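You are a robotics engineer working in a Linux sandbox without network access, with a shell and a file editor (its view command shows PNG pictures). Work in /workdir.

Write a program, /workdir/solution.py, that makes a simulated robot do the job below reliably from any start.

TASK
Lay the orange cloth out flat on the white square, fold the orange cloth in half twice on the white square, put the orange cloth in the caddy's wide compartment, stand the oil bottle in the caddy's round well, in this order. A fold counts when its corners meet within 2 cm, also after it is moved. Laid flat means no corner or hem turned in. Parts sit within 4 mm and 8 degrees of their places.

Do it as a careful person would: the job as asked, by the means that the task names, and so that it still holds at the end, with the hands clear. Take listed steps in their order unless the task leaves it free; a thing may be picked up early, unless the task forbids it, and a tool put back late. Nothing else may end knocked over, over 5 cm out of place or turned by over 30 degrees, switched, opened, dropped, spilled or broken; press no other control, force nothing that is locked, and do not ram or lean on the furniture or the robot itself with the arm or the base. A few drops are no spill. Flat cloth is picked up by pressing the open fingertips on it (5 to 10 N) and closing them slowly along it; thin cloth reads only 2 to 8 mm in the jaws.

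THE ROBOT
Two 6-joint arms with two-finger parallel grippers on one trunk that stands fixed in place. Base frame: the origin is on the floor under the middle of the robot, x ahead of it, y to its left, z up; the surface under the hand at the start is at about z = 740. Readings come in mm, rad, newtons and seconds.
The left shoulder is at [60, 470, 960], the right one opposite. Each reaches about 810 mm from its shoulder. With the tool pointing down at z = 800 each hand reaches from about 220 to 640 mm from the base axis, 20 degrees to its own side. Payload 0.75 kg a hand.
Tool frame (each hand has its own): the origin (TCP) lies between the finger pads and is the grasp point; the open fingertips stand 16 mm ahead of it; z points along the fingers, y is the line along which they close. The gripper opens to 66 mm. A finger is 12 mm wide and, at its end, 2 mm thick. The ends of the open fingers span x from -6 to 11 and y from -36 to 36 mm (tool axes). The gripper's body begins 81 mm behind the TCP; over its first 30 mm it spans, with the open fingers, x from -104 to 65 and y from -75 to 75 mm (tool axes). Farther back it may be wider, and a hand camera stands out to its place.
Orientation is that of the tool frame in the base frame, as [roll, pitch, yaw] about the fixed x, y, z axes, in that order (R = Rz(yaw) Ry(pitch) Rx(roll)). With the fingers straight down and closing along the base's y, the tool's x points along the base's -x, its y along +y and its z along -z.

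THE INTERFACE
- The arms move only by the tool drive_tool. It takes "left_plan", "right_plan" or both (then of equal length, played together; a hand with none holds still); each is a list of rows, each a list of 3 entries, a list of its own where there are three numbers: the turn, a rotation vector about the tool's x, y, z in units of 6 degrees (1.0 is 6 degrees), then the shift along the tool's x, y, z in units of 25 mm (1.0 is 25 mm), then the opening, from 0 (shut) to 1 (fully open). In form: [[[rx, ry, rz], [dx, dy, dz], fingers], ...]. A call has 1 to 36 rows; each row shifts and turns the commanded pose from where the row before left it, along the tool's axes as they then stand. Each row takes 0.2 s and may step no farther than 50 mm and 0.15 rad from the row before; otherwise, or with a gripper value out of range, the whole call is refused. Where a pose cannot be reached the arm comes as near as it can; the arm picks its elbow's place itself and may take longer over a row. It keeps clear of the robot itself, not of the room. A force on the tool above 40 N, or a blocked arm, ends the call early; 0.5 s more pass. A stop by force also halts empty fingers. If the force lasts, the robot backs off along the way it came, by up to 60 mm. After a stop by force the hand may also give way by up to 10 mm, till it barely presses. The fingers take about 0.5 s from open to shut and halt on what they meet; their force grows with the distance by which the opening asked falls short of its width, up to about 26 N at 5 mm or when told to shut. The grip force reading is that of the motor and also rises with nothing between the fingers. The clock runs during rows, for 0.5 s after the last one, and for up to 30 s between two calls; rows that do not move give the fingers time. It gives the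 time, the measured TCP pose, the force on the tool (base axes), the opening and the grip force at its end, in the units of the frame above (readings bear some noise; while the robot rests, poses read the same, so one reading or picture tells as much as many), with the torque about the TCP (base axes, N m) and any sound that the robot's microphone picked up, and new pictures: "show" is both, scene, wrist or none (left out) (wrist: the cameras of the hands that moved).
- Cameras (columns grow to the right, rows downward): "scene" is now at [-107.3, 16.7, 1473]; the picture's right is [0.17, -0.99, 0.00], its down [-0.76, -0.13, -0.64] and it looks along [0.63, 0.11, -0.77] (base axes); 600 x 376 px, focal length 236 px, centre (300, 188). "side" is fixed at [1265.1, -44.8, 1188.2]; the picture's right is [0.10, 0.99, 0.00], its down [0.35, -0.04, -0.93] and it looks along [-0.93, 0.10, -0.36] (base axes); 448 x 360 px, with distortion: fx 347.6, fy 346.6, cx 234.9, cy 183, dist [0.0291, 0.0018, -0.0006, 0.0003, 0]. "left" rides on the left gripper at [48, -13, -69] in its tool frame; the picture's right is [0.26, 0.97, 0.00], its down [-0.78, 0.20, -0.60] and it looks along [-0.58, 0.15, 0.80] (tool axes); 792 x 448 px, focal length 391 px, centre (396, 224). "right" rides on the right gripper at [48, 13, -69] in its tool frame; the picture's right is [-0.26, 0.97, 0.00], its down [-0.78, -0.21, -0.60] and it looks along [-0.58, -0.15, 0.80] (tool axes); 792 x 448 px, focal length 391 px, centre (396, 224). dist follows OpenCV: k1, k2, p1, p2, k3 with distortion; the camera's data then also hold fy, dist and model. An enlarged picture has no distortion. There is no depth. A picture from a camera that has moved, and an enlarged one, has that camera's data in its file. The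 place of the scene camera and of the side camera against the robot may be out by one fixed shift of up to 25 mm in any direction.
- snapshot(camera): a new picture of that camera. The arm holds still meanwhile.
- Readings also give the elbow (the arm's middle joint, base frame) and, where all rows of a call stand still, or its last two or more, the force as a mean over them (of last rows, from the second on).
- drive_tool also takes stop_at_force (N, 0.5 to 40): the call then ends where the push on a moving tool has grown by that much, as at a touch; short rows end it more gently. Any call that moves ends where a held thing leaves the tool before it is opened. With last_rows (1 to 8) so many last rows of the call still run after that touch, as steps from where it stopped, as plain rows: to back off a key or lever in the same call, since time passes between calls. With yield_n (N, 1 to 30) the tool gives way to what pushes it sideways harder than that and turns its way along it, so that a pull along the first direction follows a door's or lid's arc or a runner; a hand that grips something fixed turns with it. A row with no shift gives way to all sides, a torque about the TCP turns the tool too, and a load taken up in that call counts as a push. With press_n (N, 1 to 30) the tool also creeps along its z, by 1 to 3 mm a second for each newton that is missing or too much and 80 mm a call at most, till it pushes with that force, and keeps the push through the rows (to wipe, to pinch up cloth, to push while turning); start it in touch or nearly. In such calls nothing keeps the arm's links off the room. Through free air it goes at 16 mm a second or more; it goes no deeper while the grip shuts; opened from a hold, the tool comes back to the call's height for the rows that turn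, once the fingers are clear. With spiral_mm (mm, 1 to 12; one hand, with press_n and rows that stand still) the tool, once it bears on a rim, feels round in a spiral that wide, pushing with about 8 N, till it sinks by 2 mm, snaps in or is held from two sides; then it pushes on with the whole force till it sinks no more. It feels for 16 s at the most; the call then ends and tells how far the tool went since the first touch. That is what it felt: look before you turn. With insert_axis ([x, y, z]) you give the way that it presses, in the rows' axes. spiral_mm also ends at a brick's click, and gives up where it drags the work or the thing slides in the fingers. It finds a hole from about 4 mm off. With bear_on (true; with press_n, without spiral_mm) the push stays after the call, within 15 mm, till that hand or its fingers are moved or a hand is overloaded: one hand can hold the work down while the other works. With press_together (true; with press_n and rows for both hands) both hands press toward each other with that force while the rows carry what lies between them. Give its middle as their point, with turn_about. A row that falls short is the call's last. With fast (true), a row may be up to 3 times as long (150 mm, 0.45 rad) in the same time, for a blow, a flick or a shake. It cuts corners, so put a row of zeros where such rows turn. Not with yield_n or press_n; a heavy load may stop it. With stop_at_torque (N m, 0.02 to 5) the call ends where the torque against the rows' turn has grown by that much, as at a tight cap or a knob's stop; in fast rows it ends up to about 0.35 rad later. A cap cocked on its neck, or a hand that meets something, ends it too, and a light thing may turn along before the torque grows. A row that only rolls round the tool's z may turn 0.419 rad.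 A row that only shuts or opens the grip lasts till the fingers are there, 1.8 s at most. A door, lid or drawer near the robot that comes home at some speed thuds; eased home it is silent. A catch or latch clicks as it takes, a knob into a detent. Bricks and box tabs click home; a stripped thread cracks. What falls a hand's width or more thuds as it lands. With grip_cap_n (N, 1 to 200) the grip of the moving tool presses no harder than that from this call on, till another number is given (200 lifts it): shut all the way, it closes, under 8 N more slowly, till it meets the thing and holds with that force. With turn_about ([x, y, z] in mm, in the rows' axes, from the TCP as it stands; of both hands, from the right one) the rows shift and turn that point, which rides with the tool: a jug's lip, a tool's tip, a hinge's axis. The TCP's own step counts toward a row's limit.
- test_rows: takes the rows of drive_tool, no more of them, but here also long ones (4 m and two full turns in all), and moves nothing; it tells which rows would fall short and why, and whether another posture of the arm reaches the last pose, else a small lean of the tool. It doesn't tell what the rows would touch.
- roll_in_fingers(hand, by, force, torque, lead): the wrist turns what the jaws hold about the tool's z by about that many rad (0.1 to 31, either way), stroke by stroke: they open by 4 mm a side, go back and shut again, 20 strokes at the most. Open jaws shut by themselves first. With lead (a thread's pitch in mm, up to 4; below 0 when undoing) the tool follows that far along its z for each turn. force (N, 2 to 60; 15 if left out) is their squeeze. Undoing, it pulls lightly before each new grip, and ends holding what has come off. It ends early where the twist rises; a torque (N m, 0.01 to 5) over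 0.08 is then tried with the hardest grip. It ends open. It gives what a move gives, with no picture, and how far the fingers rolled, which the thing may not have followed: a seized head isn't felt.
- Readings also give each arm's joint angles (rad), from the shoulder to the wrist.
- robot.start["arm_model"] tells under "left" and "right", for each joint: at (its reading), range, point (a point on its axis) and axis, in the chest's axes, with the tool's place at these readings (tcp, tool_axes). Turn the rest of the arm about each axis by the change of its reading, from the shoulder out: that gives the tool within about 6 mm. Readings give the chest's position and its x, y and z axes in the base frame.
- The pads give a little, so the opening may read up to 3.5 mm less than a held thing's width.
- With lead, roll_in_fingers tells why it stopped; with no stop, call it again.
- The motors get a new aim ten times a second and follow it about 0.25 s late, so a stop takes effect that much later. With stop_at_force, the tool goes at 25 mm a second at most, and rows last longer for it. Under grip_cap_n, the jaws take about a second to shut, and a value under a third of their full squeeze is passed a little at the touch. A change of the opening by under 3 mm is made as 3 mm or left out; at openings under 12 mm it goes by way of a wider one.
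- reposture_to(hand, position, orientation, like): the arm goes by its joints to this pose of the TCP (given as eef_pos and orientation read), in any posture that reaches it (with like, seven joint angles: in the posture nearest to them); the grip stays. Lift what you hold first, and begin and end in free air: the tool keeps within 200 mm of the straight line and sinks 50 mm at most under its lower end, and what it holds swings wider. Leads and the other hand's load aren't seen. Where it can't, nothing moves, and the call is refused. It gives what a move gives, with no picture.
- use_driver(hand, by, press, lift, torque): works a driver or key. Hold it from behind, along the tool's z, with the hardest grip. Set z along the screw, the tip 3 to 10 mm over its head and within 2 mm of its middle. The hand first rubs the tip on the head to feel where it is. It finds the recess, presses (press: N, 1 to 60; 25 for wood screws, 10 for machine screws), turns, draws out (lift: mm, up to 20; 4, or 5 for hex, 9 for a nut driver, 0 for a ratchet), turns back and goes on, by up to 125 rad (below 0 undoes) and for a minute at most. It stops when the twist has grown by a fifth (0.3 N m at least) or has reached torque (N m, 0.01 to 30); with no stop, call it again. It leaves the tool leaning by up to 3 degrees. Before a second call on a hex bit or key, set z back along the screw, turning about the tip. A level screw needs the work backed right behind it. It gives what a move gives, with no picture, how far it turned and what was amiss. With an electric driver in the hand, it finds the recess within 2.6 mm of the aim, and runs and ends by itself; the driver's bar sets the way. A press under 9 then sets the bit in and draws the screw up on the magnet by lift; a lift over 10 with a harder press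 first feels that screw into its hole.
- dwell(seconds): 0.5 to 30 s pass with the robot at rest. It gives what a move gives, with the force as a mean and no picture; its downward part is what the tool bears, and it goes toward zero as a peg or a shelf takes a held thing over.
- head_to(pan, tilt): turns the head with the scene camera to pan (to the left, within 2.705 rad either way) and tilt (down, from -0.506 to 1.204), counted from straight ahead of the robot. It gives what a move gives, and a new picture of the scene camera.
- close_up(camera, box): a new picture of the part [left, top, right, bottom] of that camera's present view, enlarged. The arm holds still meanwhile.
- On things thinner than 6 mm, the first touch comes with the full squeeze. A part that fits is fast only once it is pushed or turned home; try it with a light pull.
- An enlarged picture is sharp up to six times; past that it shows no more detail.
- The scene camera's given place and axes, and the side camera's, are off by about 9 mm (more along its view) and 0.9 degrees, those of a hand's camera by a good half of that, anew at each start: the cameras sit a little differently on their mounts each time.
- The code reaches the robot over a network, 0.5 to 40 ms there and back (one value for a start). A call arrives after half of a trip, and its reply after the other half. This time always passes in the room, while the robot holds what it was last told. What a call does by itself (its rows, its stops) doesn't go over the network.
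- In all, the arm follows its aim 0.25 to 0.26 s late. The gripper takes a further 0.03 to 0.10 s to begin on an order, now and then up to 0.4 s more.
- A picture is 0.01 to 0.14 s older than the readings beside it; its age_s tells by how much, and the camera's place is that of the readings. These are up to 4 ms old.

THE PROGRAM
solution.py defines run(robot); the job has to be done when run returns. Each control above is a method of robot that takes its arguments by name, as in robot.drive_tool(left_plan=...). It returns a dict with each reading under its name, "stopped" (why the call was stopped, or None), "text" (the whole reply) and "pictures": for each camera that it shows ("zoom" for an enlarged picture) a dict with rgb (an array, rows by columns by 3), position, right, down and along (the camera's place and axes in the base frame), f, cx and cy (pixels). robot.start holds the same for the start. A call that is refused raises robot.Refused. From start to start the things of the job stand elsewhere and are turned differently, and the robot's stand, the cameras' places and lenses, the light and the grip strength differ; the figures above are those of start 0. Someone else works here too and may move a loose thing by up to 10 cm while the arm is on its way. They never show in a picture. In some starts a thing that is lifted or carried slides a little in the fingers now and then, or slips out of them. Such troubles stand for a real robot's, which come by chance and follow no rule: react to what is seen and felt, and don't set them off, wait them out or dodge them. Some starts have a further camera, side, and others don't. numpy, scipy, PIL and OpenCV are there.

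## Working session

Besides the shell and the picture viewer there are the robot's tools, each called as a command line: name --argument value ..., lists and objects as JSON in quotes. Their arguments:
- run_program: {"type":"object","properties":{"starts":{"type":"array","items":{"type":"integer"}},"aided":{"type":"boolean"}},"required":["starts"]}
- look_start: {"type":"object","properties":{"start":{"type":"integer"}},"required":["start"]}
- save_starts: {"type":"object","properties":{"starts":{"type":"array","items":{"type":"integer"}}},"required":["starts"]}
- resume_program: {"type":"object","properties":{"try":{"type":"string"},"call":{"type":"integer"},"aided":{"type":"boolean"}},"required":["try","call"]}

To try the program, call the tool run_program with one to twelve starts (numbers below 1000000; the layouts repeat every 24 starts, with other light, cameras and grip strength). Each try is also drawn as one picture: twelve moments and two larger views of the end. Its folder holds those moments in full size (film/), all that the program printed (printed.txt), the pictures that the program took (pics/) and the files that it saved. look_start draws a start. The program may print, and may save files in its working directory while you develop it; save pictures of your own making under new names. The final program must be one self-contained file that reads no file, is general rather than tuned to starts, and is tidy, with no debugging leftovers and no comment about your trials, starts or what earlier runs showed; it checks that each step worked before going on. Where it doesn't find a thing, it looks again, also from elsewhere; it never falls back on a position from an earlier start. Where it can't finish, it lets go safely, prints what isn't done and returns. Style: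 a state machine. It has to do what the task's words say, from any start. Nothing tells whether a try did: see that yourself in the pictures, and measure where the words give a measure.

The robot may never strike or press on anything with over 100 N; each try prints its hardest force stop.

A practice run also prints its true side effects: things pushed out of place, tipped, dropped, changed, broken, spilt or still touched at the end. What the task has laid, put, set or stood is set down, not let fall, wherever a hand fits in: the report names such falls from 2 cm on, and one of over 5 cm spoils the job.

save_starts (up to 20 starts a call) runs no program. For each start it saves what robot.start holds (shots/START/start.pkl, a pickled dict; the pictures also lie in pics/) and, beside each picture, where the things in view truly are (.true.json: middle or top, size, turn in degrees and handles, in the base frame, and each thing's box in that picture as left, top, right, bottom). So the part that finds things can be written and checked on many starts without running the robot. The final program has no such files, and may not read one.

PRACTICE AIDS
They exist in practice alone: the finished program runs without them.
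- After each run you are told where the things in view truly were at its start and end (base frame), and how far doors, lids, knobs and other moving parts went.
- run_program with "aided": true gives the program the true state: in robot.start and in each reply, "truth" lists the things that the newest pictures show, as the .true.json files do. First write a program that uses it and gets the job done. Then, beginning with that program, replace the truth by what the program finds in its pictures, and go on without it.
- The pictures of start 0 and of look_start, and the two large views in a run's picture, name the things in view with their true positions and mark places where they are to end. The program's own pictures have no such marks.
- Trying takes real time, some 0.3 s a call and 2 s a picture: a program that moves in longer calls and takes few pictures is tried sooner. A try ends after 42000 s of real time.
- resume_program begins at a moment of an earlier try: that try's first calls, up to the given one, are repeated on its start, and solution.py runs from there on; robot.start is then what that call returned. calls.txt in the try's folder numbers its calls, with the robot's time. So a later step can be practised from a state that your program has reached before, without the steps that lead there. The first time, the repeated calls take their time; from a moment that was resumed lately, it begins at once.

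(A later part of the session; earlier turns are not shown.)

```bash
cd /workdir && cat src/handling.py
```

```text
# ---------------------------------------------------------------- handling cloth

PRESS = 9.0  # newtons
SCOOP_LEAN = 0.75
CREEP = 1.4 * UP  # a row that doesn't move at all would wait for the fingers


class Pinch:
    """Where a hand is to pinch: the outer finger's spot, the way from it to the inner finger, and the opening.

    The inner finger stays put while the jaws shut, unless the pinch is centred. Partner is the other hand's place,
    and thickness is what the jaws read at least when they have a good hold.
    """

    def __init__(self, hand, outer, inward, opening, centred=False, partner=None, stance=None, thickness=1.45):
        self.hand, self.opening, self.centred, self.thickness = hand, opening, centred, thickness
        self.middle = outer + unit(inward) * opening / 2
        outward = heading(radial(hand, self.middle))
        utmost = self.middle + outward * (6.0 + max(0.0, outward @ unit(inward)) * opening / 2 * (not centred))
        self.stance = stance or level_attitude(hand, raised(utmost, TABLE), bearing(inward) + np.pi / 2, partner)
        if self.middle[0] < STAND_FRONT + 7 + 0.1 * abs(self.middle[1] - SHOULDER[hand][1]):
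            self.stance = None
        if self.stance:
            self.yaw, self.tilt = self.stance
            self.axes = attitude(self.yaw, self.tilt)
            self.sign = np.sign(self.axes[:2, 1] @ inward)
            self.line = self.sign * self.axes[:2, 1]
            self.askew = abs(float(cross2(self.line, unit(inward))))

    @classmethod
    def at_tip(cls, hand, tip, partner=None, opening=30.0):
        """A small bite of a tip, along its middle line; a larger one would crease it for good."""
        return cls(hand, tip.place - 2.0 * tip.inward, tip.inward, opening, partner=partner)

    @classmethod
    def along_hem(cls, hand, place, along, inside, inset, opening, centred=False):
        """A pleat across a hem, with both fingers on the cloth even where the jaws can't be set parallel to it."""
        across = turned(unit(along), np.pi / 2)
        across *= np.sign(across @ inside)
        pinch = cls(hand, place - opening / 2 * unit(along) + inset * across, along, opening, centred)
        if pinch.stance:
            pinch.middle = pinch.middle + across * max(0.0, pinch.askew * opening / 2 - 2.0)
        return pinch

    def touch(self):
        """The tool's tip when the fingers touch down."""
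        pad = np.clip(2.5 + 20 * self.tilt, -4.0, 9.0)
        return raised(self.middle - pad * self.axes[:2, 0], touch_height(self.axes))

    def face_about(self):
        """The same pinch with the hand turned by half a turn."""
        self.yaw, self.tilt, self.sign = wrapped(self.yaw + np.pi), -self.tilt, -self.sign
        self.axes = attitude(self.yaw, self.tilt)

    def rolled(self, angle):
        """The axes with the outer finger raised by this angle."""
        return spin(angle * raised(turned(self.line, np.pi / 2), 0.0)) @ self.axes

    def widen(self, more):
        self.opening += more
        if not self.centred:
            self.middle = self.middle + self.line * (more / 2 + 3.0)


def leant(axes, toward, angle):
    """The axes with the fingers swung toward a level direction."""
    return spin(angle * np.cross(-UP, raised(unit(toward[:2]), 0.0))) @ axes


def leaning(hand, tip, yaw, toward, angle):
    """Axes that lean by up to this angle: less where the arm's reach would bring the gripper down to the table."""
    for part in np.linspace(1, 0, 11):
        axes = leant(attitude(yaw), toward, part * angle)
        if -within_reach(hand, tip, axes)[2, 2] > np.cos(0.87):
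            break
    return axes


def touch_height(axes):
    return TABLE + 0.5 + 9.0 * norm(axes[:2, 2])


class Handler:
    """The hands' moves with the cloth."""

    def __init__(self, arms):
        self.arms = arms
        self.held = {}

    def holds(self, *hands):
        return all(hand in self.held and 0.7 < self.arms.width(hand) < 14 for hand in hands)

    def hover(self, spots):
        """Steers the tips till they stand right above their spots. Gives the aims that this took."""
        aims = dict(spots)
        for _ in range(3):
            self.arms.move({hand: [(aim + 7 * UP,)] for hand, aim in aims.items()}, speed=60)
            off = {hand: raised(self.arms.pose(hand)[0] - spot, 0.0) for hand, spot in spots.items()}
            if max(map(norm, off.values())) < 0.9:
                break
            aims = {hand: aims[hand] - 0.8 * np.clip(off[hand], -6, 6) for hand in spots}
        return aims

    def press_on(self, spots):
        """From just above, sets each tip on its spot and presses. Gives the poses that keep up the push."""
        arms = self.arms
        arms.play({hand: [(spot + height * UP, arms.aim(hand)[1], arms.opening[hand], push)
                          for height, push in ((4.0, 0.0), (0.5, 0.0), (0.0, PRESS))] for hand, spot in spots.items()})
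        return {hand: (raised(spot, arms.pose(hand)[0][2] - 0.5), arms.aim(hand)[1]) for hand, spot in spots.items()}

    def shut_on(self, pinches):
        spots = {p.hand: p.touch() for p in pinches}
        poses, tracks = self.press_on(self.hover(spots) if pinches[0].centred else spots), {}
        for p in pinches:
            tip, axes = poses[p.hand]
            slide = 0.0 if p.centred else p.sign / 2
            tracks[p.hand] = [(tip + slide * (p.opening - width) * axes[:, 1] + CREEP * (0.5 - row % 2), axes, width, PRESS)
                              for row, width in enumerate((*np.linspace(p.opening, 13.0, 6)[1:], 0.0, 0.0), 1)]
            self.held[p.hand] = p
        self.arms.play(tracks)

    def pinch(self, pinches):
        """Presses the open fingertips on the cloth and shuts them. True if every hand then holds some."""
        arms = self.arms
        if not arms.move({p.hand: [(p.touch() + 80 * UP, p.axes, p.opening),
                                   (p.touch() + 40 * UP,), (p.touch() + 12 * UP,)] for p in pinches}):
            return False
        self.shut_on(pinches)
        missed = [p for p in pinches if arms.width(p.hand) < p.thickness]
        if missed:
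            for p in missed:
                p.widen(10.0)
            arms.move({p.hand: [(arms.aim(p.hand)[0] + UP, None, 20.0), (arms.aim(p.hand)[0] + 2 * UP, None, p.opening),
                                (arms.aim(p.hand)[0] + 20 * UP,), (p.touch() + 16 * UP,)] for p in missed})
            self.shut_on(missed)
        return self.holds(*(p.hand for p in pinches))

    def let_go(self, hands, sweep=(0.0, 0.0), floor=TABLE):
        """Opens the jaws close above the floor and lifts them; a sweep lays over the flap that stood in them."""
        arms, paths = self.arms, {}
        high = [hand for hand in hands if self.holds(hand) and arms.aim(hand)[0][2] > floor + 25]
        for nearer in (0.0, 0.2, 0.2) if high else ():
            places = {hand: arms.aim(hand)[0] + nearer * (SHOULDER[hand] - arms.aim(hand)[0]) for hand in high}
            if arms.move({hand: [(raised(place, floor + 18),)] for hand, place in places.items()}, speed=120):
                break
        for hand in hands:
            tip = arms.aim(hand)[0]
            away = tip + raised(sweep, 0.0)
            paths[hand] = [(tip + CREEP, None, 16.0), (tip, None, 16.0 if any(sweep) else 36.0),
                           (tip + CREEP,), (away,), (away + 45 * UP,)]
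            self.held.pop(hand, None)
        arms.move(paths, speed=110)

    def drag(self, strokes):
        """Presses the fingertips on the cloth and slides it: (from, to) for each hand. False if out of reach."""
        stances = {hand: level_attitude(hand, raised(max(ends, key=lambda p: norm(p - SHOULDER[hand][:2])), TABLE),
                                        radial(hand, ends[1]), strokes[OTHER[hand]][1]) for hand, ends in strokes.items()}
        if not all(stances.values()):
            return False
        arms = self.arms
        axes = {hand: attitude(*stance) for hand, stance in stances.items()}
        spots = {hand: raised(strokes[hand][0], touch_height(axes[hand])) for hand in strokes}
        if not arms.move({hand: [(spot + 70 * UP, axes[hand], 16.0), (spot + 12 * UP,)] for hand, spot in spots.items()}):
            return False
        poses = self.press_on(spots)
        lags = {hand: np.zeros(2) for hand in strokes}
        longest = max(norm(end - start) for start, end in strokes.values())
        for share in (min(1.0, 14.0 / longest), min(1.0, 30.0 / longest), 1.0):
            places = {hand: start + share * (end - start) for hand, (start, end) in strokes.items()}
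            if not arms.move({hand: [(raised(places[hand] - lags[hand], poses[hand][0][2]),)] for hand in strokes}, 70, PRESS):
                break
            lags = {hand: np.clip(arms.miss(hand)[:2], -12, 12) for hand in strokes}
        arms.move({hand: [(arms.aim(hand)[0] + 45 * UP,)] for hand in strokes}, speed=110)
        return True

    def stroke(self, pinches, steps):
        """The inner finger pins the cloth while the outer one goes through (opening, height above the cloth) steps."""
        arms = self.arms

        def pose(p, pin, width, lift):
            return pin + raised(-p.line * width / 2, lift / 2), p.rolled(lift / width), width

        pins = {p.hand: p.touch() + raised(p.line * p.opening / 2, 0.0) for p in pinches}
        starts = {p.hand: pose(p, pins[p.hand], *steps[0]) for p in pinches}
        if not arms.move({hand: [(tip + 70 * UP, axes, width), (tip + 35 * UP,), (tip + 12 * UP,)]
                          for hand, (tip, axes, width) in starts.items()}):
            return
        pressed = self.press_on({hand: start[0] for hand, start in starts.items()})
        arms.play({p.hand: [(*pose(p, pins[p.hand] + pressed[p.hand][0] - starts[p.hand][0], *step), PRESS)
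                            for step in steps[1:]] for p in pinches})
        arms.move({p.hand: [(arms.aim(p.hand)[0] + 50 * UP,)] for p in pinches}, speed=130)

    def smooth(self, pinches):
        """A pinch backward: the outer finger skims over the corner and unfolds what lies on top of it."""
        self.stroke(pinches, list(zip(np.linspace(13.0, FULL_OPEN, 9), np.linspace(2.6, 0.8, 9))))

    def slip_off(self, hands):
        """Opens the leaning jaws and draws them back off the cloth."""
        paths = {}
        for hand in hands:
            tip, axes = self.arms.aim(hand)
            paths[hand] = [(tip + CREEP, None, 16.0), (tip, None, 26.0), (tip - 25 * axes[:, 2], None, 30.0),
                           (tip - 40 * axes[:, 2] + 25 * UP,)]
            self.held.pop(hand, None)
        self.arms.move(paths, speed=110)

    @staticmethod
    def trail(length, travel, slack=20.0, last=6.0):
        """(distance, height) of a hand that lays hanging cloth down: level at first, so that its end trails."""
        laid = min(25 + slack, 0.3 * length)
        return [(0.0, length + slack), (travel - length + laid - 10, length - laid), (travel - 25, last + 12), (travel, last)]

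    def lay_kite(self, start, end):
        """Hangs the cloth from the right hand and draws it out on the table. True if the hand still holds it."""
        arms = self.arms
        tip, upright = arms.aim("right")[0], attitude(bearing(end - start) + np.pi / 2)
        arms.move({"right": [(raised(tip[:2] + 25 * self.held["right"].line, TABLE + 90),)]})
        if self.holds("right"):
            arms.move({"right": [(raised((tip[:2] + start) / 2, TABLE + 380), upright), (raised(start, TABLE + 445), upright)]})
            self.put_down({"right": [(raised(start + gone * unit(end - start), TABLE + height), upright)
                                     for gone, height in self.trail(392.0, norm(end - start), 32.0, 14.0)]})
        return self.holds("right")

    def put_down(self, paths, speed=200.0):
        self.arms.move(paths, speed=speed)

    def lay(self, start, end, length, span, ease=16.0, by_corners=False):
        """Both hands lift the cloth till it hangs by this length, stretch it across the way and lay it from start to end.

        Jaws that hold corners turn with them, which keeps the hem between them from rolling over, and end leaning.
        True if both hands still hold the cloth.
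        """
        arms = self.arms
        tips = {hand: arms.pose(hand)[0][:2] for hand in HANDS}
        middle, line = (tips["left"] + tips["right"]) / 2, tips["left"] - tips["right"]
        turn = wrapped(np.pi / 2 - bearing(line))
        yaws = {hand: radial(hand, tips[hand]) + wrapped(bearing(arms.aim(hand)[1][:2, 1]) - np.pi / 2 - radial(hand, tips[hand]))
                for hand in HANDS}
        way = np.sign(end[0] - start[0])
        twists = {hand: by_corners * (0.7 * way * SIDE[hand] - wrapped(yaws[hand] - bearing(line), np.pi)) for hand in HANDS}

        def waypoint(hand, place, height, share, width, twisted=0.0):
            half = SIDE[hand] * width / 2 * heading(bearing(line) + share * turn)
            tip = raised(place + half, TABLE + height)
            yaw = yaws[hand] + share * turn + twisted * twists[hand]
            yaw = np.clip(yaw, radial(hand, tip) - 2.6, radial(hand, tip) + 2.6)
            return tip, attitude(yaw, lean_from(place - half, tip, yaw))

        arms.move({hand: [(raised(tips[hand] - SIDE[hand] * ease / 2 * unit(line), TABLE + 45),)] for hand in HANDS})
        if not self.holds(*HANDS):
            return False
        lift, down = {}, {}
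        for hand in HANDS:
            lift[hand] = [waypoint(hand, middle + share * (start - middle), np.interp(share, [0.0, 0.8], [90.0, length + 35]),
                                   share, norm(line) - ease, share / 2) for share in np.linspace(0, 1, 6)]
            lift[hand].append(waypoint(hand, start, length + 35, 1.0, span, 0.5))
            down[hand] = [waypoint(hand, start + gone * unit(end - start), height, 1.0, span, twisted)
                          for (gone, height), twisted in zip(self.trail(length, norm(end - start)), (0.5, 0.7, 1.0, 1.0))]
            tip, axes = down[hand][-1]
            yaw = bearing(axes[:2, 1]) - np.pi / 2
            if by_corners:
                inward = heading(-SIDE[hand] * (2.0 if way > 0 else 0.6))
                ends = [tip + raised([-way * back, 0], up) for (tip, _), back, up in zip(down[hand][-2:], (35, 14), (55, 26))]
                down[hand][-2:] = [(tip, leaning(hand, tip, yaw, inward, lean)) for tip, lean in zip(ends, (0.6, 0.8))]
                continue
            stance = extension(hand, tip, axes) > WRIST_REACH and level_attitude(hand, raised(tip, TABLE), yaw)
            if stance:
                axes = attitude(*stance) @ spin(np.pi * UP * (abs(wrapped(stance[0] - yaw)) > np.pi / 2))
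            down[hand][-2:] = [(tip + 9 * norm(axes[:2, 2]) * UP, axes) for tip, _ in down[hand][-2:]]
        arms.move(lift)
        self.put_down(down)
        return self.holds(*HANDS)

    def fan(self, target):
        """The left hand carries its end of a strip's spine over to the other end, and lets go there.

        It first peels the strip back along the diagonal, then circles the spine's middle, so the flap is never slack.
        Held high, the flap doesn't drag the lower half along. At last the fingers lean toward the flap, so that its
        two layers lie as they will once they are free.
        """
        arms = self.arms
        start = arms.pose("left")[0][:2]
        along = unit(target - start)
        across = turned(along, np.pi / 2)
        pivot = (start + target) / 2 - 17 * across
        yaw = wrapped(bearing(arms.aim("left")[1][:2, 1]) - np.pi / 2)

        def mirrored(angle, height, share=1.0, lean=0.0):
            normal = turned(along, angle)
            place = start + 2 * share * normal * ((pivot - start) @ normal)
            tip = raised(place - (share == 1) * unit(place - pivot) * max(height - 35, 0) ** 1.5 / 14, TABLE + height)
            return tip, leaning("left", tip, yaw - share * (np.pi - 2 * angle), turned(across, 2 * angle), lean)

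        peel = [mirrored(np.pi / 4, height, share) for share, height in ((0.15, 35.0), (0.5, 75.0), (1.0, 55.0))]
        circle = [mirrored(angle, np.interp(angle, [0.0, 0.05, 0.55, np.pi / 4], [15.0, 65.0, 65.0, 55.0]),
                           lean=np.interp(angle, [np.pi / 8, np.pi / 4], [0.7, 0.0]))
                  for angle in (*np.linspace(np.pi / 4, 0, 9)[1:-1], 0.05, 0.0)]
        arms.move({"left": peel + circle}, speed=110)
        self.slip_off(["left"])

    def scoop(self, place, inward):
        """The left hand leans till its lower finger slides under a fold. True if it then holds all the layers.

        That finger lifts the fold up to the other one; an upper finger that came down would drag the top layer back.
        """
        arms, opening = self.arms, 46.0
        axes = leant(attitude(bearing(inward) + np.pi / 2), inward, SCOOP_LEAN)
        axes = within_reach("left", raised(place, TABLE + 12), axes)
        to_middle = axes[:, 1] * np.sign(axes[2, 1]) * opening / 2

        def tip(gone, height):
            return raised(place + gone * inward, TABLE + 1.6 + height) + to_middle

        if not arms.move({"left": [(tip(-30, 110), axes, opening), (tip(-30, 70),), (tip(-22, 25),), (tip(-18, 10),)]}):
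            return False
        level = (self.press_on({"left": tip(-16, 0)})["left"][0] - tip(-16, 0))[2] + 1.0
        arms.move({"left": [(tip(-16, level + 0.5),), (tip(9, level),)]}, speed=45)
        arms.move({"left": [(tip(15, level + 14),)]}, speed=45)
        shares = (0.16, 0.32, 0.48, 0.64, 0.8, 1.0, 1.0)
        arms.play({"left": [(tip(15 + 14 * share, level + 14 + 12 * share) + CREEP * (row % 2), axes,
                             (opening - 41 * share) * (share < 1), 0.0) for row, share in enumerate(shares, 1)]})
        self.held["left"] = None
        return self.holds("left") and arms.width("left") > 3.0
```

```bash
cd /workdir && cat src/job_look.py src/job_fold.py src/main.py
```

```text
# ---------------------------------------------------------------- the job

NEAR, FAR = (3, 0), (2, 1)  # the corners for the left and the right hand
TIME_LIMIT = 1500.0  # seconds
TURNED_IN = 9.5  # a corner that looks cut off by more is folded
CURLED = 4.3  # a near corner that looks cut off by more points up


class Job:
    """A state machine: each state is a method that acts, checks the outcome and gives the next state, or None."""

    STEPS = ("lay the cloth flat on the square", "fold it in half twice", "put it in the caddy", "stand the bottle in the well")
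    HEAD_POSES = ((0.0, 0.85), (-0.25, 0.95), (0.25, 0.75))

    def __init__(self, robot):
        self.robot = robot
        self.arms = Arms(robot)
        self.eyes = Eyes(robot, self.arms)
        self.handler = Handler(self.arms)
        self.done = [False] * len(self.STEPS)
        self.spent = collections.Counter()
        self.random = np.random.default_rng(0)
        self.square, self.view, self.cloth = None, None, None
        self.well, self.caddy_yaw, self.grip = None, 0.0, None
        self.just_held, self.flaps, self.cuts = [], [], None
        self.spine_end, self.inset = None, 0.0

    def run(self):
        state = self.find_square
        while state and (self.arms.last["time_s"] < TIME_LIMIT or self.done[1]):
            try:
                state = state()
            except self.robot.Refused:
                state = self.start_over if self.spend("refusal", 3) else None
        try:
            self.free_hands()
            self.step_aside()
            self.park(["right"])
        except self.robot.Refused:
            print("Not done: take the hands clear")
        for step, done in zip(self.STEPS, self.done):
            if not done:
                print("Not done:", step)

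    def spend(self, what, most):
        """Counts an attempt; False once there have been too many."""
        self.spent[what] += 1
        return self.spent[what] <= most

    def free_hands(self):
        if self.grip:
            self.leave_bottle()
        if self.handler.held:
            self.handler.let_go(list(self.handler.held))

    def start_over(self):
        for hand in HANDS:
            self.arms.take_over(hand)
        self.free_hands()
        return self.find_square if self.square is None else self.take_bottle if self.done[2] else self.survey

    # ------------------------------------------------------------ moving about and looking

    def park(self, hands=HANDS, wide=True):
        """Lifts the hands and takes them to the sides, out of the scene camera's way."""
        paths = {}
        for hand in hands:
            tip, axes = self.arms.aim(hand)
            place = np.array([340.0, 470.0 * SIDE[hand], 1010.0])
            if not wide:
                place = np.array([np.clip(tip[0], 330.0, 520.0), self.square[1] + 250.0 * SIDE[hand], 900.0])
                place[1] = SIDE[hand] * max(SIDE[hand] * place[1], 230.0)
            if norm(tip - place) > 30:
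                paths[hand] = [(raised(tip, max(tip[2], 840.0)), axes), (place, attitude(-0.3 * SIDE[hand]), 36.0)]
        if paths:
            self.arms.move(paths, speed=240)

    def step_aside(self):
        """Takes the left hand out of the view of the caddy and the bottle."""
        tip, axes = self.arms.aim("left")
        place = np.array([290.0, 610.0, 1030.0])
        if norm(tip - place) > 30:
            self.arms.move({"left": [(raised(tip, max(tip[2], 930.0)), axes), (place, attitude(0.5))]}, speed=240)

    def find_square(self):
        """Finds the white square, and from the hands' pictures of it how the arms and cameras truly sit."""
        self.park()
        self.eyes.turn_head(*self.HEAD_POSES[self.spent["square"]])
        middle = rough_square(self.eyes.scene(raised(rectangle(np.array([520.0, 20.0]), (680, 800)), TABLE)))
        if middle is not None:
            scene = self.eyes.scene(raised(rectangle(middle, SQUARE + 130), TABLE))
            self.square = self.eyes.calibrate(middle, scene, self.shots_around(middle))
        if self.square is not None:
            return self.take_tip
        return self.find_square if self.spend("square", len(self.HEAD_POSES) - 1) else None

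    def shots_around(self, middle):
        shots = {hand: [] for hand in HANDS}
        for around, distance, height in ((1.6, 370, 260), (2.4, 270, 330), (1.4, 250, 280), (1.8, 220, 180)):
            paths = {}
            for hand in HANDS:
                tip = raised(middle + distance * heading(SIDE[hand] * around), TABLE + height + 20 * self.spent["square"])
                tip[0] = np.clip(tip[0], 290.0, 560.0)
                toward = middle - tip[:2]
                paths[hand] = [(tip, attitude(bearing(toward), np.arctan2(norm(toward), height) - 0.42), FULL_OPEN)]
            self.arms.move(paths, speed=240)
            self.arms.rest(HANDS, show="wrist")
            for hand in HANDS:
                shots[hand].append(self.eyes.raw_wrist(hand))
        return shots

    def see_cloth(self):
        zone = rectangle(self.square + [0, -170], (680, 820))
        outline = orange_outline(self.eyes.scene(raised(zone, TABLE)), self.square)
        if outline is not None:
            low, high = outline.points.min(0), outline.points.max(0)
            zone = rectangle((low + high) / 2, np.maximum(high - low + 70, (200, 460)))
            self.view = self.eyes.scene(raised(zone, TABLE))
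            outline = orange_outline(self.view, self.square) or outline
        self.cloth = outline
        return outline

    def look_down(self, hand, place, back, z, tilt):
        """A hand's picture from above a place."""
        yaw = radial(hand, place)
        spot, tip = place - back * heading(yaw), self.arms.aim(hand)[0]
        height = max(z, TABLE + BOTTLE_HEIGHT + 45)
        self.arms.move({hand: [(raised(tip, max(tip[2], height)),),
                               (raised(spot, height), attitude(yaw, tilt), FULL_OPEN), (raised(spot, z),)]})
        self.arms.rest([hand], show="wrist")
        return self.eyes.wrist(hand)

    def caddy_views(self):
        """Pictures of the caddy and the bottle: the scene camera's, and as long as more are wanted, the left hand's."""
        self.step_aside()
        yield self.see_caddy()
        for offset in ((20, 420), (100, 300), (-60, 560)):
            view = self.look_down("left", self.square + offset, 0.0, TABLE + 300, 0.55)
            self.note_caddy(view)
            yield view
        self.step_aside()

    def see_caddy(self):
        view = self.eyes.scene(raised(rectangle(self.square + [20, 420], (520, 560)), CADDY_TOP))
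        self.note_caddy(view)
        return view

    def note_caddy(self, view):
        """Finds the well and the caddy's heading; a well that is hidden keeps its last place."""
        well = find_well(view, self.square + [100, 330], 140)
        if well is not None:
            self.well, self.caddy_yaw = well, caddy_yaw(view, well)

    def find_caddy(self):
        return any(self.well is not None for _ in self.caddy_views())

    def on_table(self, pinch):
        offset = pinch.middle - self.square
        return bool(pinch.stance) and offset[0] > 14 - TABLE_FRONT and offset[1] > 14 - TABLE_RIGHT

    # ------------------------------------------------------------ states that fold the cloth and put it away

    def fold_once(self):
        """Lifted by the middles of its side hems, the cloth hangs in half; it is laid down so, spine first."""
        arms, corners = self.arms, Sheet(self.cloth).corners
        pinches = []
        for hand, near, far in (("left", 3, 2), ("right", 0, 1)):
            middle = (corners[near] + corners[far]) / 2
            pinches.append(Pinch.along_hem(hand, middle, corners[far] - corners[near], self.cloth.middle - middle, 11.0, 40.0, True))
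        if not all(map(self.on_table, pinches)):
            return self.take_hem
        if pinches[0].yaw < 0:
            pinches[0].face_about()  # the left hand needs half a turn to the right for the second fold
        if not self.handler.pinch(pinches):
            self.handler.let_go(HANDS)
            return self.survey
        self.inset = self.cloth.depth(arms.pose("left")[0])
        span = norm(arms.pose("left")[0] - arms.pose("right")[0])
        room = (SQUARE - np.mean(Sheet(self.cloth).sides[1::2])) / 2 - 8
        end = np.array([max(self.square[0] - 166, 345.0 if self.square[1] > -30 else 0.0),
                        self.square[1] + np.clip(60 - self.square[1], -room, room)])
        if not self.handler.lay(end + [200, 0], end, 132.0, span + 2, ease=4.0):
            self.handler.let_go(HANDS)
            return self.survey
        self.spine_end = arms.pose("right")[0][:2]
        self.handler.let_go(["right"], sweep=(-22.0, 0.0))
        return self.fold_twice

    def fold_twice(self):
        """The left hand, which has kept its hold, folds the strip's left half onto the right one."""
        self.park(["right"])
        sheet = Sheet(self.cloth) if self.see_cloth() else None
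        start = self.arms.pose("left")[0][:2]
        along = unit(self.spine_end - start)
        edge = sheet and crossing((start, along), (sheet.corners[0], unit(sheet.corners[1] - sheet.corners[0])))
        if edge is None or norm(edge - self.spine_end) > 35 or not 125 < sheet.sides[0] < 175:
            self.handler.let_go(["left"])
            return self.survey
        self.handler.fan(edge + turned([7.0 - self.inset, -2.0], bearing(along)))
        return self.check_quarter

    def check_quarter(self):
        self.step_aside()
        if self.see_cloth() is None:
            return self.survey
        sides = Sheet(self.cloth).sides
        if sides.min() < 130 or sides.max() > 185:
            return self.survey
        self.done[1] = True
        return self.take_spine

    def take_spine(self):
        """The left hand takes the middle of the last fold, which faces the caddy and wraps all the layers."""
        if not self.find_caddy() or not self.spend("spine", 8):
            return None
        corners = Sheet(self.cloth).corners
        if not self.handler.scoop(corners[2:].mean(0), turned(unit(corners[2] - corners[3]), -np.pi / 2)):
            self.handler.slip_off(["left"])
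            return self.check_quarter
        return self.stow_cloth

    def stow_cloth(self):
        """Trailing behind the hand, the folded cloth slides over the caddy's wall and sinks into the compartment.

        The hand rights itself on the way, since a leaning gripper would reach as far as the bottle.
        """
        arms = self.arms
        tip, axes = arms.aim("left")
        arms.move({"left": [(raised(tip[:2] - 30 * unit(axes[:2, 2]), TABLE + 38),)]}, speed=110)
        middle, way = self.well - WELL_TO_COMPARTMENT * heading(self.caddy_yaw), heading(self.caddy_yaw + np.pi / 2)
        path = ((-175, 75, SCOOP_LEAN), (-40, 75, 0.6), (20, 62, 0.3), (62, 34, 0.08))
        self.handler.put_down({"left": [(raised(middle + gone * way, TABLE + height), leant(attitude(self.caddy_yaw), -way, lean))
                                        for gone, height, lean in path]}, 110)
        self.handler.let_go(["left"], floor=CADDY_FLOOR + 6)
        return self.check_stowed

    def check_stowed(self):
        """A quarter that covers the middle of the compartment's floor lies within its walls."""
        self.step_aside()
        if self.see_cloth():
            return self.check_quarter
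        if len(covered_floor(self.see_caddy(), self.well, self.caddy_yaw)) < 6:
            return self.survey
        self.done[2] = True
        return self.take_bottle


def run(robot):
    Job(robot).run()
```

```bash
cd /workdir && cat src/job_flat.py src/cloth.py
```

```text
    # ------------------------------------------------------------ states that lay the cloth flat

    def survey(self):
        """Looks at the free cloth and picks the next step from how open it lies."""
        self.done = [False] * len(self.STEPS)
        self.park(wide=False)
        cloth = self.see_cloth()
        if cloth is None:
            return self.search_cloth
        sheet = Sheet(cloth)
        slack = 1.0 + 0.1 * np.clip(self.spent["lay"] - 4, 0, 4)
        turned_in = sheet.cuts > TURNED_IN * slack
        curled = [k for k in NEAR if sheet.cuts[k] > CURLED * slack ** 2]
        if self.lies_spread():
            rounds, before, self.cuts = self.spent["smooth"], self.cuts, sheet.cuts
            self.flaps = [k for k in range(4) if turned_in[k] and (rounds <= 1 or sheet.cuts[k] < before[k] - 3)
                          or rounds == 0 and (k in FAR or k in curled)]
            if self.flaps and self.spend("smooth", 4):
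                return self.smooth_corners
        if not turned_in.any() and not curled and self.lies_open(1.4 * slack):
            if self.lies_open(slack) and self.lies_on_square():
                self.done[0] = True
                return self.fold_once
            if self.spend("tug", 2):
                return self.tug
        if cloth.area > 0.58 * CLOTH ** 2 and self.spent["hem"] < (6 if cloth.area > 0.85 * CLOTH ** 2 else 3):
            return self.take_hem
        return self.take_tip

    def lies_spread(self):
        """Whether nothing but corners is turned in."""
        sheet = Sheet(self.cloth)
        return self.cloth.area > 0.93 * CLOTH ** 2 and sheet.fill > 0.94 and max(sheet.waviness) < 30

    def lies_open(self, slack):
        """Whether the outline is a full rectangle with straight sides."""
        sheet = Sheet(self.cloth)
        return (self.cloth.area > (1.02 - 0.035 * slack) * CLOTH ** 2 and sheet.fill > 1 - 0.015 * slack
                and max(sheet.waviness) < 9 * slack and abs(sheet.sides[0] - sheet.sides[2]) < 12 * slack)

    def lies_on_square(self):
        return np.abs(self.cloth.points - self.square).max() < SQUARE / 2 + 1 and abs(Sheet(self.cloth).yaw) < 0.13

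    def flat_place(self):
        """Where the open cloth is best laid: on the square, as near to the hands' common reach as that allows."""
        return self.square + np.clip([470.0, 0.0] - self.square, [-22, -18], [22, 18])

    def corner_pinches(self, sheet, pair, insets, opening):
        """For the left and the right corner of a pair, as far as insets names them and the hands reach them."""
        pinches = [Pinch(hand, sheet.corners[k] + insets[k] * sheet.inward[k], sheet.inward[k], opening, partner=sheet.corners[other])
                   for hand, k, other in zip(HANDS, pair, pair[::-1]) if k in insets]
        pinches = [pinch for pinch in pinches if self.on_table(pinch)]
        if pinches:
            self.park([hand for hand in HANDS if hand not in (pinch.hand for pinch in pinches)], wide=False)
        return pinches

    def smooth_corners(self):
        """A corner that has been pinched stays folded over until a finger has pressed it flat."""
        sheet = Sheet(self.cloth)
        insets = {k: max(-3.0, min(2 * sheet.gaps[k] - 42, sheet.gaps[k] - 4)) for k in self.flaps}
        for pair in (NEAR, FAR):
            pinches = self.corner_pinches(sheet, pair, insets, FULL_OPEN)
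            if pinches:
                self.handler.smooth(pinches)
        return self.survey

    def slide_to(self, place):
        """Two fingertips near the leading corners slide the open cloth to a place and pull it straight."""
        sheet = Sheet(self.cloth)
        ahead = 1.0 if place[0] > sheet.middle[0] else -1.0
        for behind, inside in ((32.0, 18.0), (45.0, 15.0), (60.0, 13.0), (80.0, 13.0), (110.0, 13.0)):
            strokes = {}
            for hand, index in zip(HANDS, FAR if ahead > 0 else NEAR):
                inset = np.array([ahead * behind, SIDE[hand] * inside])
                goal = place + np.array([ahead * np.mean(sheet.sides[::2]), SIDE[hand] * (sheet.sides[2 - int(ahead)] + 8)]) / 2
                strokes[hand] = (sheet.corners[index] - turned(inset, sheet.yaw), goal - inset)
            if self.handler.drag(strokes):
                return True
        return False

    def tug(self):
        return self.survey if self.slide_to(self.flat_place()) else self.take_hem

    def take_tip(self):
        """The right hand takes the likeliest corner and draws the cloth out by it."""
        self.park()
        cloth = self.see_cloth()
        if cloth is None:
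            return self.search_cloth
        tips = [(corner_odds(self.view, cloth, tip) + self.random.uniform(0.0, 0.3), tip) for tip in cloth.tips]
        tips += [(-9.0, Tip(point, unit(cloth.middle - point))) for point in cloth.points[::20]]
        choices = []
        for odds, tip in tips:
            pinch = Pinch.at_tip("right", tip, opening=30.0 + 8.0 * min(self.spent["miss"], 2))
            if self.on_table(pinch):
                again = any(norm(tip.place - spot) < 50 for spot in self.just_held)
                choices.append((odds - 0.5 * pinch.tilt - 2.0 * pinch.askew - 2.5 * again, pinch))
        self.just_held, self.spent["hem"] = [], 0
        if not choices:
            return self.fetch
        pinch = max(choices, key=lambda choice: choice[0])[1]
        start = np.array([max(335.0, self.square[0] - 225), min(self.square[1] + 240, 175.0)])
        if self.handler.pinch([pinch]) and self.handler.lay_kite(start, start + 540 * heading(-1.36)):
            self.spent["miss"] = self.spent["tail"] = self.spent["apex"] = 0
            return self.take_tail
        self.spent["miss"] += 1
        self.handler.let_go(["right"])
        return self.take_tip

    def search_cloth(self):
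        """Cloth that the scene camera doesn't show on the table is looked for in the caddy, and with the hands' cameras."""
        if not self.spend("search", 4):
            return None
        self.park()
        if self.see_cloth():
            return self.survey
        spots = covered_floor(self.see_caddy(), self.well, self.caddy_yaw) if self.find_caddy() else []
        if spots:
            return self.bring(Pinch("left", np.mean(spots, 0) - [0, 20], [0, 1], 40.0), 190.0)
        for hand, offset in (("left", (0, 100)), ("right", (-100, -250)), ("right", (100, -350))):
            self.cloth = orange_outline(self.look_down(hand, self.square + offset, 0.0, TABLE + 300, 0.55), self.square)
            self.park([hand])
            if self.cloth:
                return self.fetch
        return None

    def fetch(self):
        """Cloth with no tip in the right hand's reach is taken anywhere by its edge, with either hand."""
        cloth = self.cloth
        pinches = [Pinch(hand, point, cloth.middle - point, 40.0) for point in cloth.points[::10] for hand in HANDS]
        pinches = [pinch for pinch in pinches if self.on_table(pinch)]
        if not pinches or not self.spend("fetch", 4):
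            return None
        return self.bring(min(pinches, key=lambda pinch: pinch.tilt + pinch.askew + abs(pinch.middle[1]) / 500), 40.0)

    def bring(self, pinch, height):
        """Takes the cloth by this pinch to where both hands reach it."""
        if pinch.stance and self.handler.pinch([pinch]):
            self.arms.move({pinch.hand: [(raised(pinch.middle, TABLE + height),), (np.array([400.0, -60.0, TABLE + height]),)]})
        self.handler.let_go([pinch.hand])
        return self.take_tip

    def drop_anchor(self):
        self.just_held = [self.arms.pose("right")[0][:2]]
        self.handler.let_go(list(self.handler.held) or ["right"])
        return self.take_tip

    def take_tail(self):
        """The left hand takes the hem near the far end; stretched between the hands, the cloth hangs as a triangle."""
        cloth = self.see_cloth()
        if cloth is None:
            return self.drop_anchor
        anchor = self.arms.pose("right")[0][:2]
        reaches = np.linalg.norm(cloth.points - anchor, axis=1)
        index = int(np.argmax(reaches))
        tail, choices = cloth.points[index], []
        for way in (1, -1):
            steps = int(np.clip(cloth.edge_from(index, way)[2] - 26, 46, 80) / Outline.STEP)
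            before, spot, after = cloth.points[(index + way * steps + np.array([-9, 0, 9])) % len(reaches)]
            pinch = Pinch.along_hem("left", spot, way * (after - before), turned(after - before, np.pi / 2), 9.0, 36.0)
            spread = abs(cross2(unit(spot - tail), unit(anchor - tail)))
            if self.on_table(pinch) and spread > 0.4:
                choices.append((min(spread, 0.75) + steps / 100 - 0.2 * pinch.tilt, pinch))
        if not choices or reaches.max() < 352 - 14 * min(self.spent["short"], 3):
            self.spent["short"] += 1
            return self.drop_anchor
        if not self.handler.pinch([max(choices, key=lambda choice: choice[0])[1]]):
            self.handler.let_go(["left"])
            self.park(["left"])
            return self.take_tail if self.spend("tail", 3) else self.drop_anchor
        span = norm(self.arms.pose("left")[0][:2] - anchor) + 5
        start = np.array([max(275.0, self.square[0] - 275), min(self.square[1] + 185, 175.0) - span / 2])
        if not self.handler.lay(start, start + [335, 0], 240.0, span):
            self.handler.let_go(HANDS)
            return self.survey
        self.handler.let_go(["left"])
        return self.take_apex

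    def take_apex(self):
        """The triangle's apex is a neighbour of the held corner; by these two the cloth hangs open."""
        self.park(["left"], wide=False)
        cloth = self.see_cloth()
        if cloth is None or not self.handler.holds("right"):
            return self.drop_anchor
        anchor = self.arms.pose("right")[0][:2]
        apex = cloth.farthest(cloth.points @ heading(np.pi + 0.25))
        pinch = Pinch.at_tip("left", apex, anchor)
        if not (self.on_table(pinch) and 205 < norm(apex.place - anchor) < 335):
            return self.drop_anchor
        if not self.handler.pinch([pinch]):
            self.handler.let_go(["left"])
            return self.take_apex if self.spend("apex", 3) else self.drop_anchor
        return self.lay_toward

    def take_hem(self):
        """Both hands take the two soundest neighbouring corners of the roughly spread cloth, to turn it over by them.

        What was tucked under then lies on top. Corners that have been held stay curled up a little. That does no harm
        at the far hem, which is folded inside, so the last lay is one away from the robot, by the near corners.
        """
        sheet, choices = Sheet(self.cloth), []
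        is_spread = self.lies_spread()
        tips = sheet.tips
        if is_spread:
            tips = [Tip(corner + gap * inward, inward) if cut > TURNED_IN else tip
                    for tip, corner, inward, gap, cut in zip(tips, sheet.corners, sheet.inward, sheet.gaps, sheet.cuts)]
        flaws = 6.0 * np.maximum(sheet.skews - 0.06, 0.0) + np.clip(sheet.cuts - TURNED_IN, 0.0, 9.0) / 3
        for pair, liking in ((NEAR, 0.7 * is_spread), (FAR, 0.0), ((2, 3), -0.4), ((0, 1), -0.4)):
            left, right = (tips[k] for k in pair)
            line = left.place - right.place
            pinches = [Pinch.at_tip("left", left, right.place), Pinch.at_tip("right", right, left.place)]
            clean = left.cornerness + right.cornerness
            if (all(map(self.on_table, pinches)) and 205 < norm(line) < 335 and unit(line)[1] > -0.25
                    and (clean > 1.2 or self.cloth.area > 0.75 * CLOTH ** 2)):
                again = sum(norm(tip.place - spot) < 60 for tip in (left, right) for spot in self.just_held)
                value = liking - flaws[list(pair)].sum() - max(280 - norm(line), 0) / 20 - sum(0.2 * p.tilt + p.askew for p in pinches)
                if not is_spread:
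                    value += 0.3 * clean - 0.2 * again + self.random.uniform(0, 0.4)
                choices.append((value, pair, pinches))
        if not choices:
            return self.take_tip
        self.spent["hem"] += 1
        _, pair, pinches = max(choices, key=lambda choice: choice[0])
        if not self.handler.pinch(pinches):
            self.handler.let_go(HANDS)
            return self.survey
        return self.lay_toward if pair == FAR else self.lay_away

    def held_span(self):
        """How far apart the hands have to be to stretch the hem between them."""
        span = norm(self.arms.pose("left")[0] - self.arms.pose("right")[0])
        return span + np.clip(276 - span, 3, 16)

    def farthest(self, reach):
        """How far ahead both hands get with the held hem, when each stays within this reach of its shoulder."""
        aside = SHOULDER["left"][1] + abs(self.flat_place()[1]) - self.held_span() / 2
        return SHOULDER["left"][0] + np.sqrt(reach ** 2 - aside ** 2)

    def lay_toward(self):
        end = max(np.clip(self.square[0] - 155, 287.0, 315.0), self.square[0] - TABLE_FRONT + 35)
        return self.lay_open(min(end + 375, self.farthest(745.0)), end)

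    def lay_away(self):
        nearest = max(STAND_FRONT + 30, self.square[0] - TABLE_FRONT - 20)
        end = min(max(self.flat_place()[0] + CLOTH / 2, nearest + 345), self.farthest(705.0))
        return self.lay_open(max(end - 375, nearest), end)

    def lay_open(self, start, end):
        """Hung by two corners, the cloth falls open; it is laid down so that the free hem trails."""
        y = self.flat_place()[1]
        laid = self.handler.lay(np.array([start, y]), np.array([end, y]), 288.0, self.held_span(), by_corners=True)
        self.just_held = [self.arms.pose(hand)[0][:2] for hand in HANDS]
        if laid:
            self.handler.slip_off(HANDS)
        else:
            self.handler.let_go(HANDS)
        self.spent["lay"] += 1
        self.spent["tug"] = self.spent["smooth"] = 0
        return self.survey


# ---------------------------------------------------------------- the cloth's outline

def fitted_line(points):
    direction, point = cv2.fitLine(points.astype(np.float32), cv2.DIST_HUBER, 2, 0.01, 0.01).reshape(2, 2).astype(float)
    return point, direction


def crossing(first, second, least=0.5):
    """Where two lines (point, direction) cross, or None if they are nearly parallel."""
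    (p, a), (q, b) = first, second
    return p + a * cross2(q - p, b) / cross2(a, b) if abs(cross2(a, b)) > least else None


class Outline:
    """The cloth's silhouette on the table, counter-clockwise in steps of 2 mm, with its tips."""

    STEP = 2.0

    def __init__(self, points):
        if np.sum(cross2(points, np.roll(points, -1, 0))) < 0:
            points = points[::-1]
        closed = np.vstack([points, points[:1]])
        run = np.concatenate([[0], np.cumsum(np.linalg.norm(np.diff(closed, axis=0), axis=1))])
        marks = np.arange(0, run[-1], self.STEP)
        self.points = np.column_stack([np.interp(marks, run, closed[:, k]) for k in (0, 1)])
        self.contour = self.points.astype(np.float32)
        moments = cv2.moments(self.contour)
        self.area = moments["m00"]
        self.middle = np.array([moments["m10"], moments["m01"]]) / max(self.area, 1.0)
        self.tips = self.find_tips()

    def depth(self, point):
        """How far inside the outline a point lies."""
        return cv2.pointPolygonTest(self.contour, (float(point[0]), float(point[1])), True)

    def edge_from(self, index, way):
        """A point on the edge that leaves this place, the edge's direction and how far it runs straight."""
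        ahead = self.points[(index + way * np.arange(min(170, len(self.points) // 2))) % len(self.points)]
        run = 10
        while run < len(ahead) - 1:
            chord = unit(ahead[run + 1] - ahead[2])
            if np.abs(cross2(ahead[2:run + 1] - ahead[2], chord)).max() > 2.5 + 0.02 * run:
                break
            run += 1
        part = ahead[3:int(np.clip(0.7 * run, 10, 25))]
        direction = np.linalg.svd(part - part.mean(0))[2][0]
        return part.mean(0), direction * np.sign(direction @ (part[-1] - part[0])), run * self.STEP

    def find_tips(self):
        if len(self.points) < 60:
            return []
        before, after = self.points - np.roll(self.points, 8, 0), np.roll(self.points, -8, 0) - self.points
        bend = np.arctan2(cross2(before, after), np.sum(before * after, 1))
        bend = ndimage.gaussian_filter1d(bend, 1.0, mode="wrap")
        tips = []
        for index in np.flatnonzero((bend == ndimage.maximum_filter1d(bend, 13, mode="wrap")) & (bend > 0.4)):
            (p, a, run_a), (q, b, run_b) = self.edge_from(index, 1), self.edge_from(index, -1)
            angle = np.arctan2(cross2(a, b), a @ b) % (2 * np.pi)
            place = self.points[index]
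            if 0.3 < angle < 2.6:
                meeting = p + a * cross2(q - p, b) / cross2(a, b)
                place = place + (meeting - place) * min(1.0, 4.0 / (norm(meeting - place) + 1e-9))
                tips.append(Tip(place, turned(a, angle / 2), angle, (run_a, run_b), norm(meeting - self.points[index])))
        return tips

    def corner_near(self, place):
        """Where the edges beside a corner would meet if nothing were turned in."""
        index = int(np.argmin(np.linalg.norm(self.points - place, axis=1)))
        corner = crossing(*(fitted_line(self.points[(index + way * np.arange(15, 45)) % len(self.points)]) for way in (1, -1)))
        return corner if corner is not None and norm(corner - place) < 25 else place

    def cut_at(self, corner, inward):
        """How deep a corner is cut off: by the gap to where it should be, and by how blunt it is."""
        near = self.points[np.linalg.norm(self.points - corner, axis=1) < 90] - corner
        if len(near) < 5:
            return 90.0, 90.0
        along, across = near @ inward, cross2(inward, near)
        return along.min(), np.ptp(across[along < along.min() + 7]) / 2 - 6

    def farthest(self, scores):
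        """The tip at the point with the highest score, or a blunt stand-in for one."""
        place = self.points[np.argmax(scores)]
        near = [tip for tip in self.tips if norm(tip.place - place) < 14]
        return max(near, key=lambda tip: tip.cornerness) if near else Tip(place, unit(self.middle - place))


class Sheet:
    """An outline taken as four-sided. Corners run near right, far right, far left, near left."""

    def __init__(self, outline):
        points = outline.points
        box = cv2.boxPoints(cv2.minAreaRect(outline.contour))
        yaw = wrapped(bearing(box[1] - box[0]), np.pi / 2)
        scores = [points @ heading(yaw + (k - 1.5) * np.pi / 2) for k in range(4)]
        self.tips = [outline.farthest(score) for score in scores]
        ends = [int(np.argmax(score)) for score in scores]
        lines, self.waviness = [], []
        for first, last in zip(ends, ends[1:] + ends[:1]):
            side = np.roll(points, -first, 0)[:max((last - first) % len(points), 6)]
            side = side[len(side) // 6:-(len(side) // 6)]
            lines.append(fitted_line(side))
            self.waviness.append(float(np.abs(cross2(side - lines[-1][0], lines[-1][1])).max()))
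        frame = [crossing(line, before) for line, before in zip(lines, lines[-1:] + lines[:-1])]
        frame = np.array([points[end] if corner is None else corner for corner, end in zip(frame, ends)])
        self.fill = outline.area / max(cv2.contourArea(frame.astype(np.float32)), 1.0)
        self.corners = np.array([outline.corner_near(corner) for corner in frame])
        edges = np.roll(self.corners, -1, 0) - self.corners
        self.sides = np.linalg.norm(edges, axis=1)
        self.inward = [unit(unit(ahead) - unit(behind)) for ahead, behind in zip(edges, np.roll(edges, 1, 0))]
        self.skews = np.abs(np.sum(edges * np.roll(edges, 1, 0), 1)) / (self.sides * np.roll(self.sides, 1) + 1e-9)
        self.gaps, bluntness = np.array([outline.cut_at(*pair) for pair in zip(self.corners, self.inward)]).T
        self.cuts = np.maximum(bluntness, self.gaps - 3.5)
        self.middle = self.corners.mean(0)
        self.yaw = bearing(edges[0] - edges[2] + turned(edges[1] - edges[3], -np.pi / 2))


class Tip:
    """A convex bend of the outline."""

    def __init__(self, place, inward, angle=2.4, runs=(0, 0), bluntness=10.0):
        self.place, self.inward, self.angle = place, inward, angle
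        # Where a fold crosses a hem the outline is obtuse, so a sharper tip is likely one of the cloth's corners.
        self.cornerness = float(np.interp(np.degrees(angle), [20, 45, 80, 96, 110], [0.5, 0.75, 1.0, 1.0, 0.05])
                                * np.interp(min(runs), [20, 45], [0.6, 1.0])
                                * np.interp(bluntness * np.sin(angle / 2), [3, 10], [1.0, 0.5]))


def corner_odds(view, outline, tip):
    """The log odds that a tip of crumpled cloth is a corner: it is sharp, sticks out and lies too flat to cast a shadow.

    Tips on the far side are often just the crests of folds.
    """
    light = np.log(view.rgb[..., 0] + 6)
    beside = np.array([tip.place + run * turned(tip.inward, way * tip.angle / 2) + 3.5 * turned(tip.inward, way * (tip.angle + np.pi) / 2)
                       for run in range(2, 26, 2) for way in (1, -1)])
    close, clear = (sample(light, view.project(raised(points, TABLE)))
                    for points in (beside, beside + 1.2 * (beside - tip.place - 10 * tip.inward)))
    shadow = np.clip(np.median(clear) - np.percentile(close, 20), 0.0, 0.6)
    prominence = norm(tip.place - outline.middle) / np.linalg.norm(outline.points - outline.middle, axis=1).max()
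    return (1.75 * prominence + tip.inward @ [1.6, -1.0] - 5.7 * max(tip.angle - 1.66, 0.0)
            + 0.57 * outline.depth(tip.place) - 3.2 * shadow)


def orange_outline(view, square, z=TABLE + 1.5, left_limit=SQUARE / 2 + 28):
    """The largest orange patch on the table to the right of the caddy, or None."""
    rgb = cv2.GaussianBlur(view.rgb, (0, 0), 0.7)
    pixels = np.stack(np.indices(rgb.shape[:2])[::-1], -1)
    offset = view.on_plane(pixels, z) - square
    table = (offset[..., 0] > -TABLE_FRONT - 12) & (offset[..., 0] < 380) & (offset[..., 1] > -TABLE_RIGHT - 5) & (offset[..., 1] < left_limit)
    logs = np.log(rgb + 6)
    red, yellow, light = logs[..., 0] - logs[..., 1], logs[..., 0] - logs[..., 2], logs[..., 0]
    from_square = np.abs(offset).max(-1) - SQUARE / 2
    bare = table & (from_square > 10) & view.clear_of_stand(pixels)
    if bare.sum() < 500:
        return None
    bare &= np.abs(yellow - np.percentile(yellow[bare], 35)) < 0.12
    red, yellow, light = (value - np.median(value[bare]) for value in (red, yellow, light))
    orange = np.maximum(red / 0.075, yellow / 0.26)
    core = table & (orange > 1.3) & (light > -0.3)
    if core.sum() < 100:
        return None
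    shadow = np.interp(-light, [0.15, 0.5, 1.0], [0.0, 1.8, 4.0])
    level = np.median(orange[core])
    mask = table & (orange > np.where(from_square < -2, 0.12 * level - 0.3 + 0.5 * shadow, min(1.0, 0.38 * level) + shadow))
    mask = cv2.morphologyEx(mask.astype(np.uint8), cv2.MORPH_CLOSE, np.ones((3, 3)))
    labels, count = ndimage.label(cv2.morphologyEx(mask, cv2.MORPH_OPEN, np.ones((2, 2)), anchor=(0, 0)))
    if not count:
        return None
    patch = labels == 1 + np.argmax(np.bincount(labels[core], minlength=count + 1)[1:])
    patch = (ndimage.binary_dilation(patch, iterations=2) & (mask > 0)).astype(np.uint8)
    patch = cv2.morphologyEx(patch, cv2.MORPH_CLOSE, cv2.getStructuringElement(cv2.MORPH_ELLIPSE, (13, 13)))
    contour = max(cv2.findContours(patch, cv2.RETR_EXTERNAL, cv2.CHAIN_APPROX_NONE)[0], key=len)
    points = view.on_plane(ndimage.gaussian_filter1d(contour[:, 0].astype(float), 1.0, axis=0, mode="wrap"), z)
    if len(points) < 60:
        return None
    outline = Outline(points)
    return outline if outline.area > 0.08 * CLOTH ** 2 else None
```

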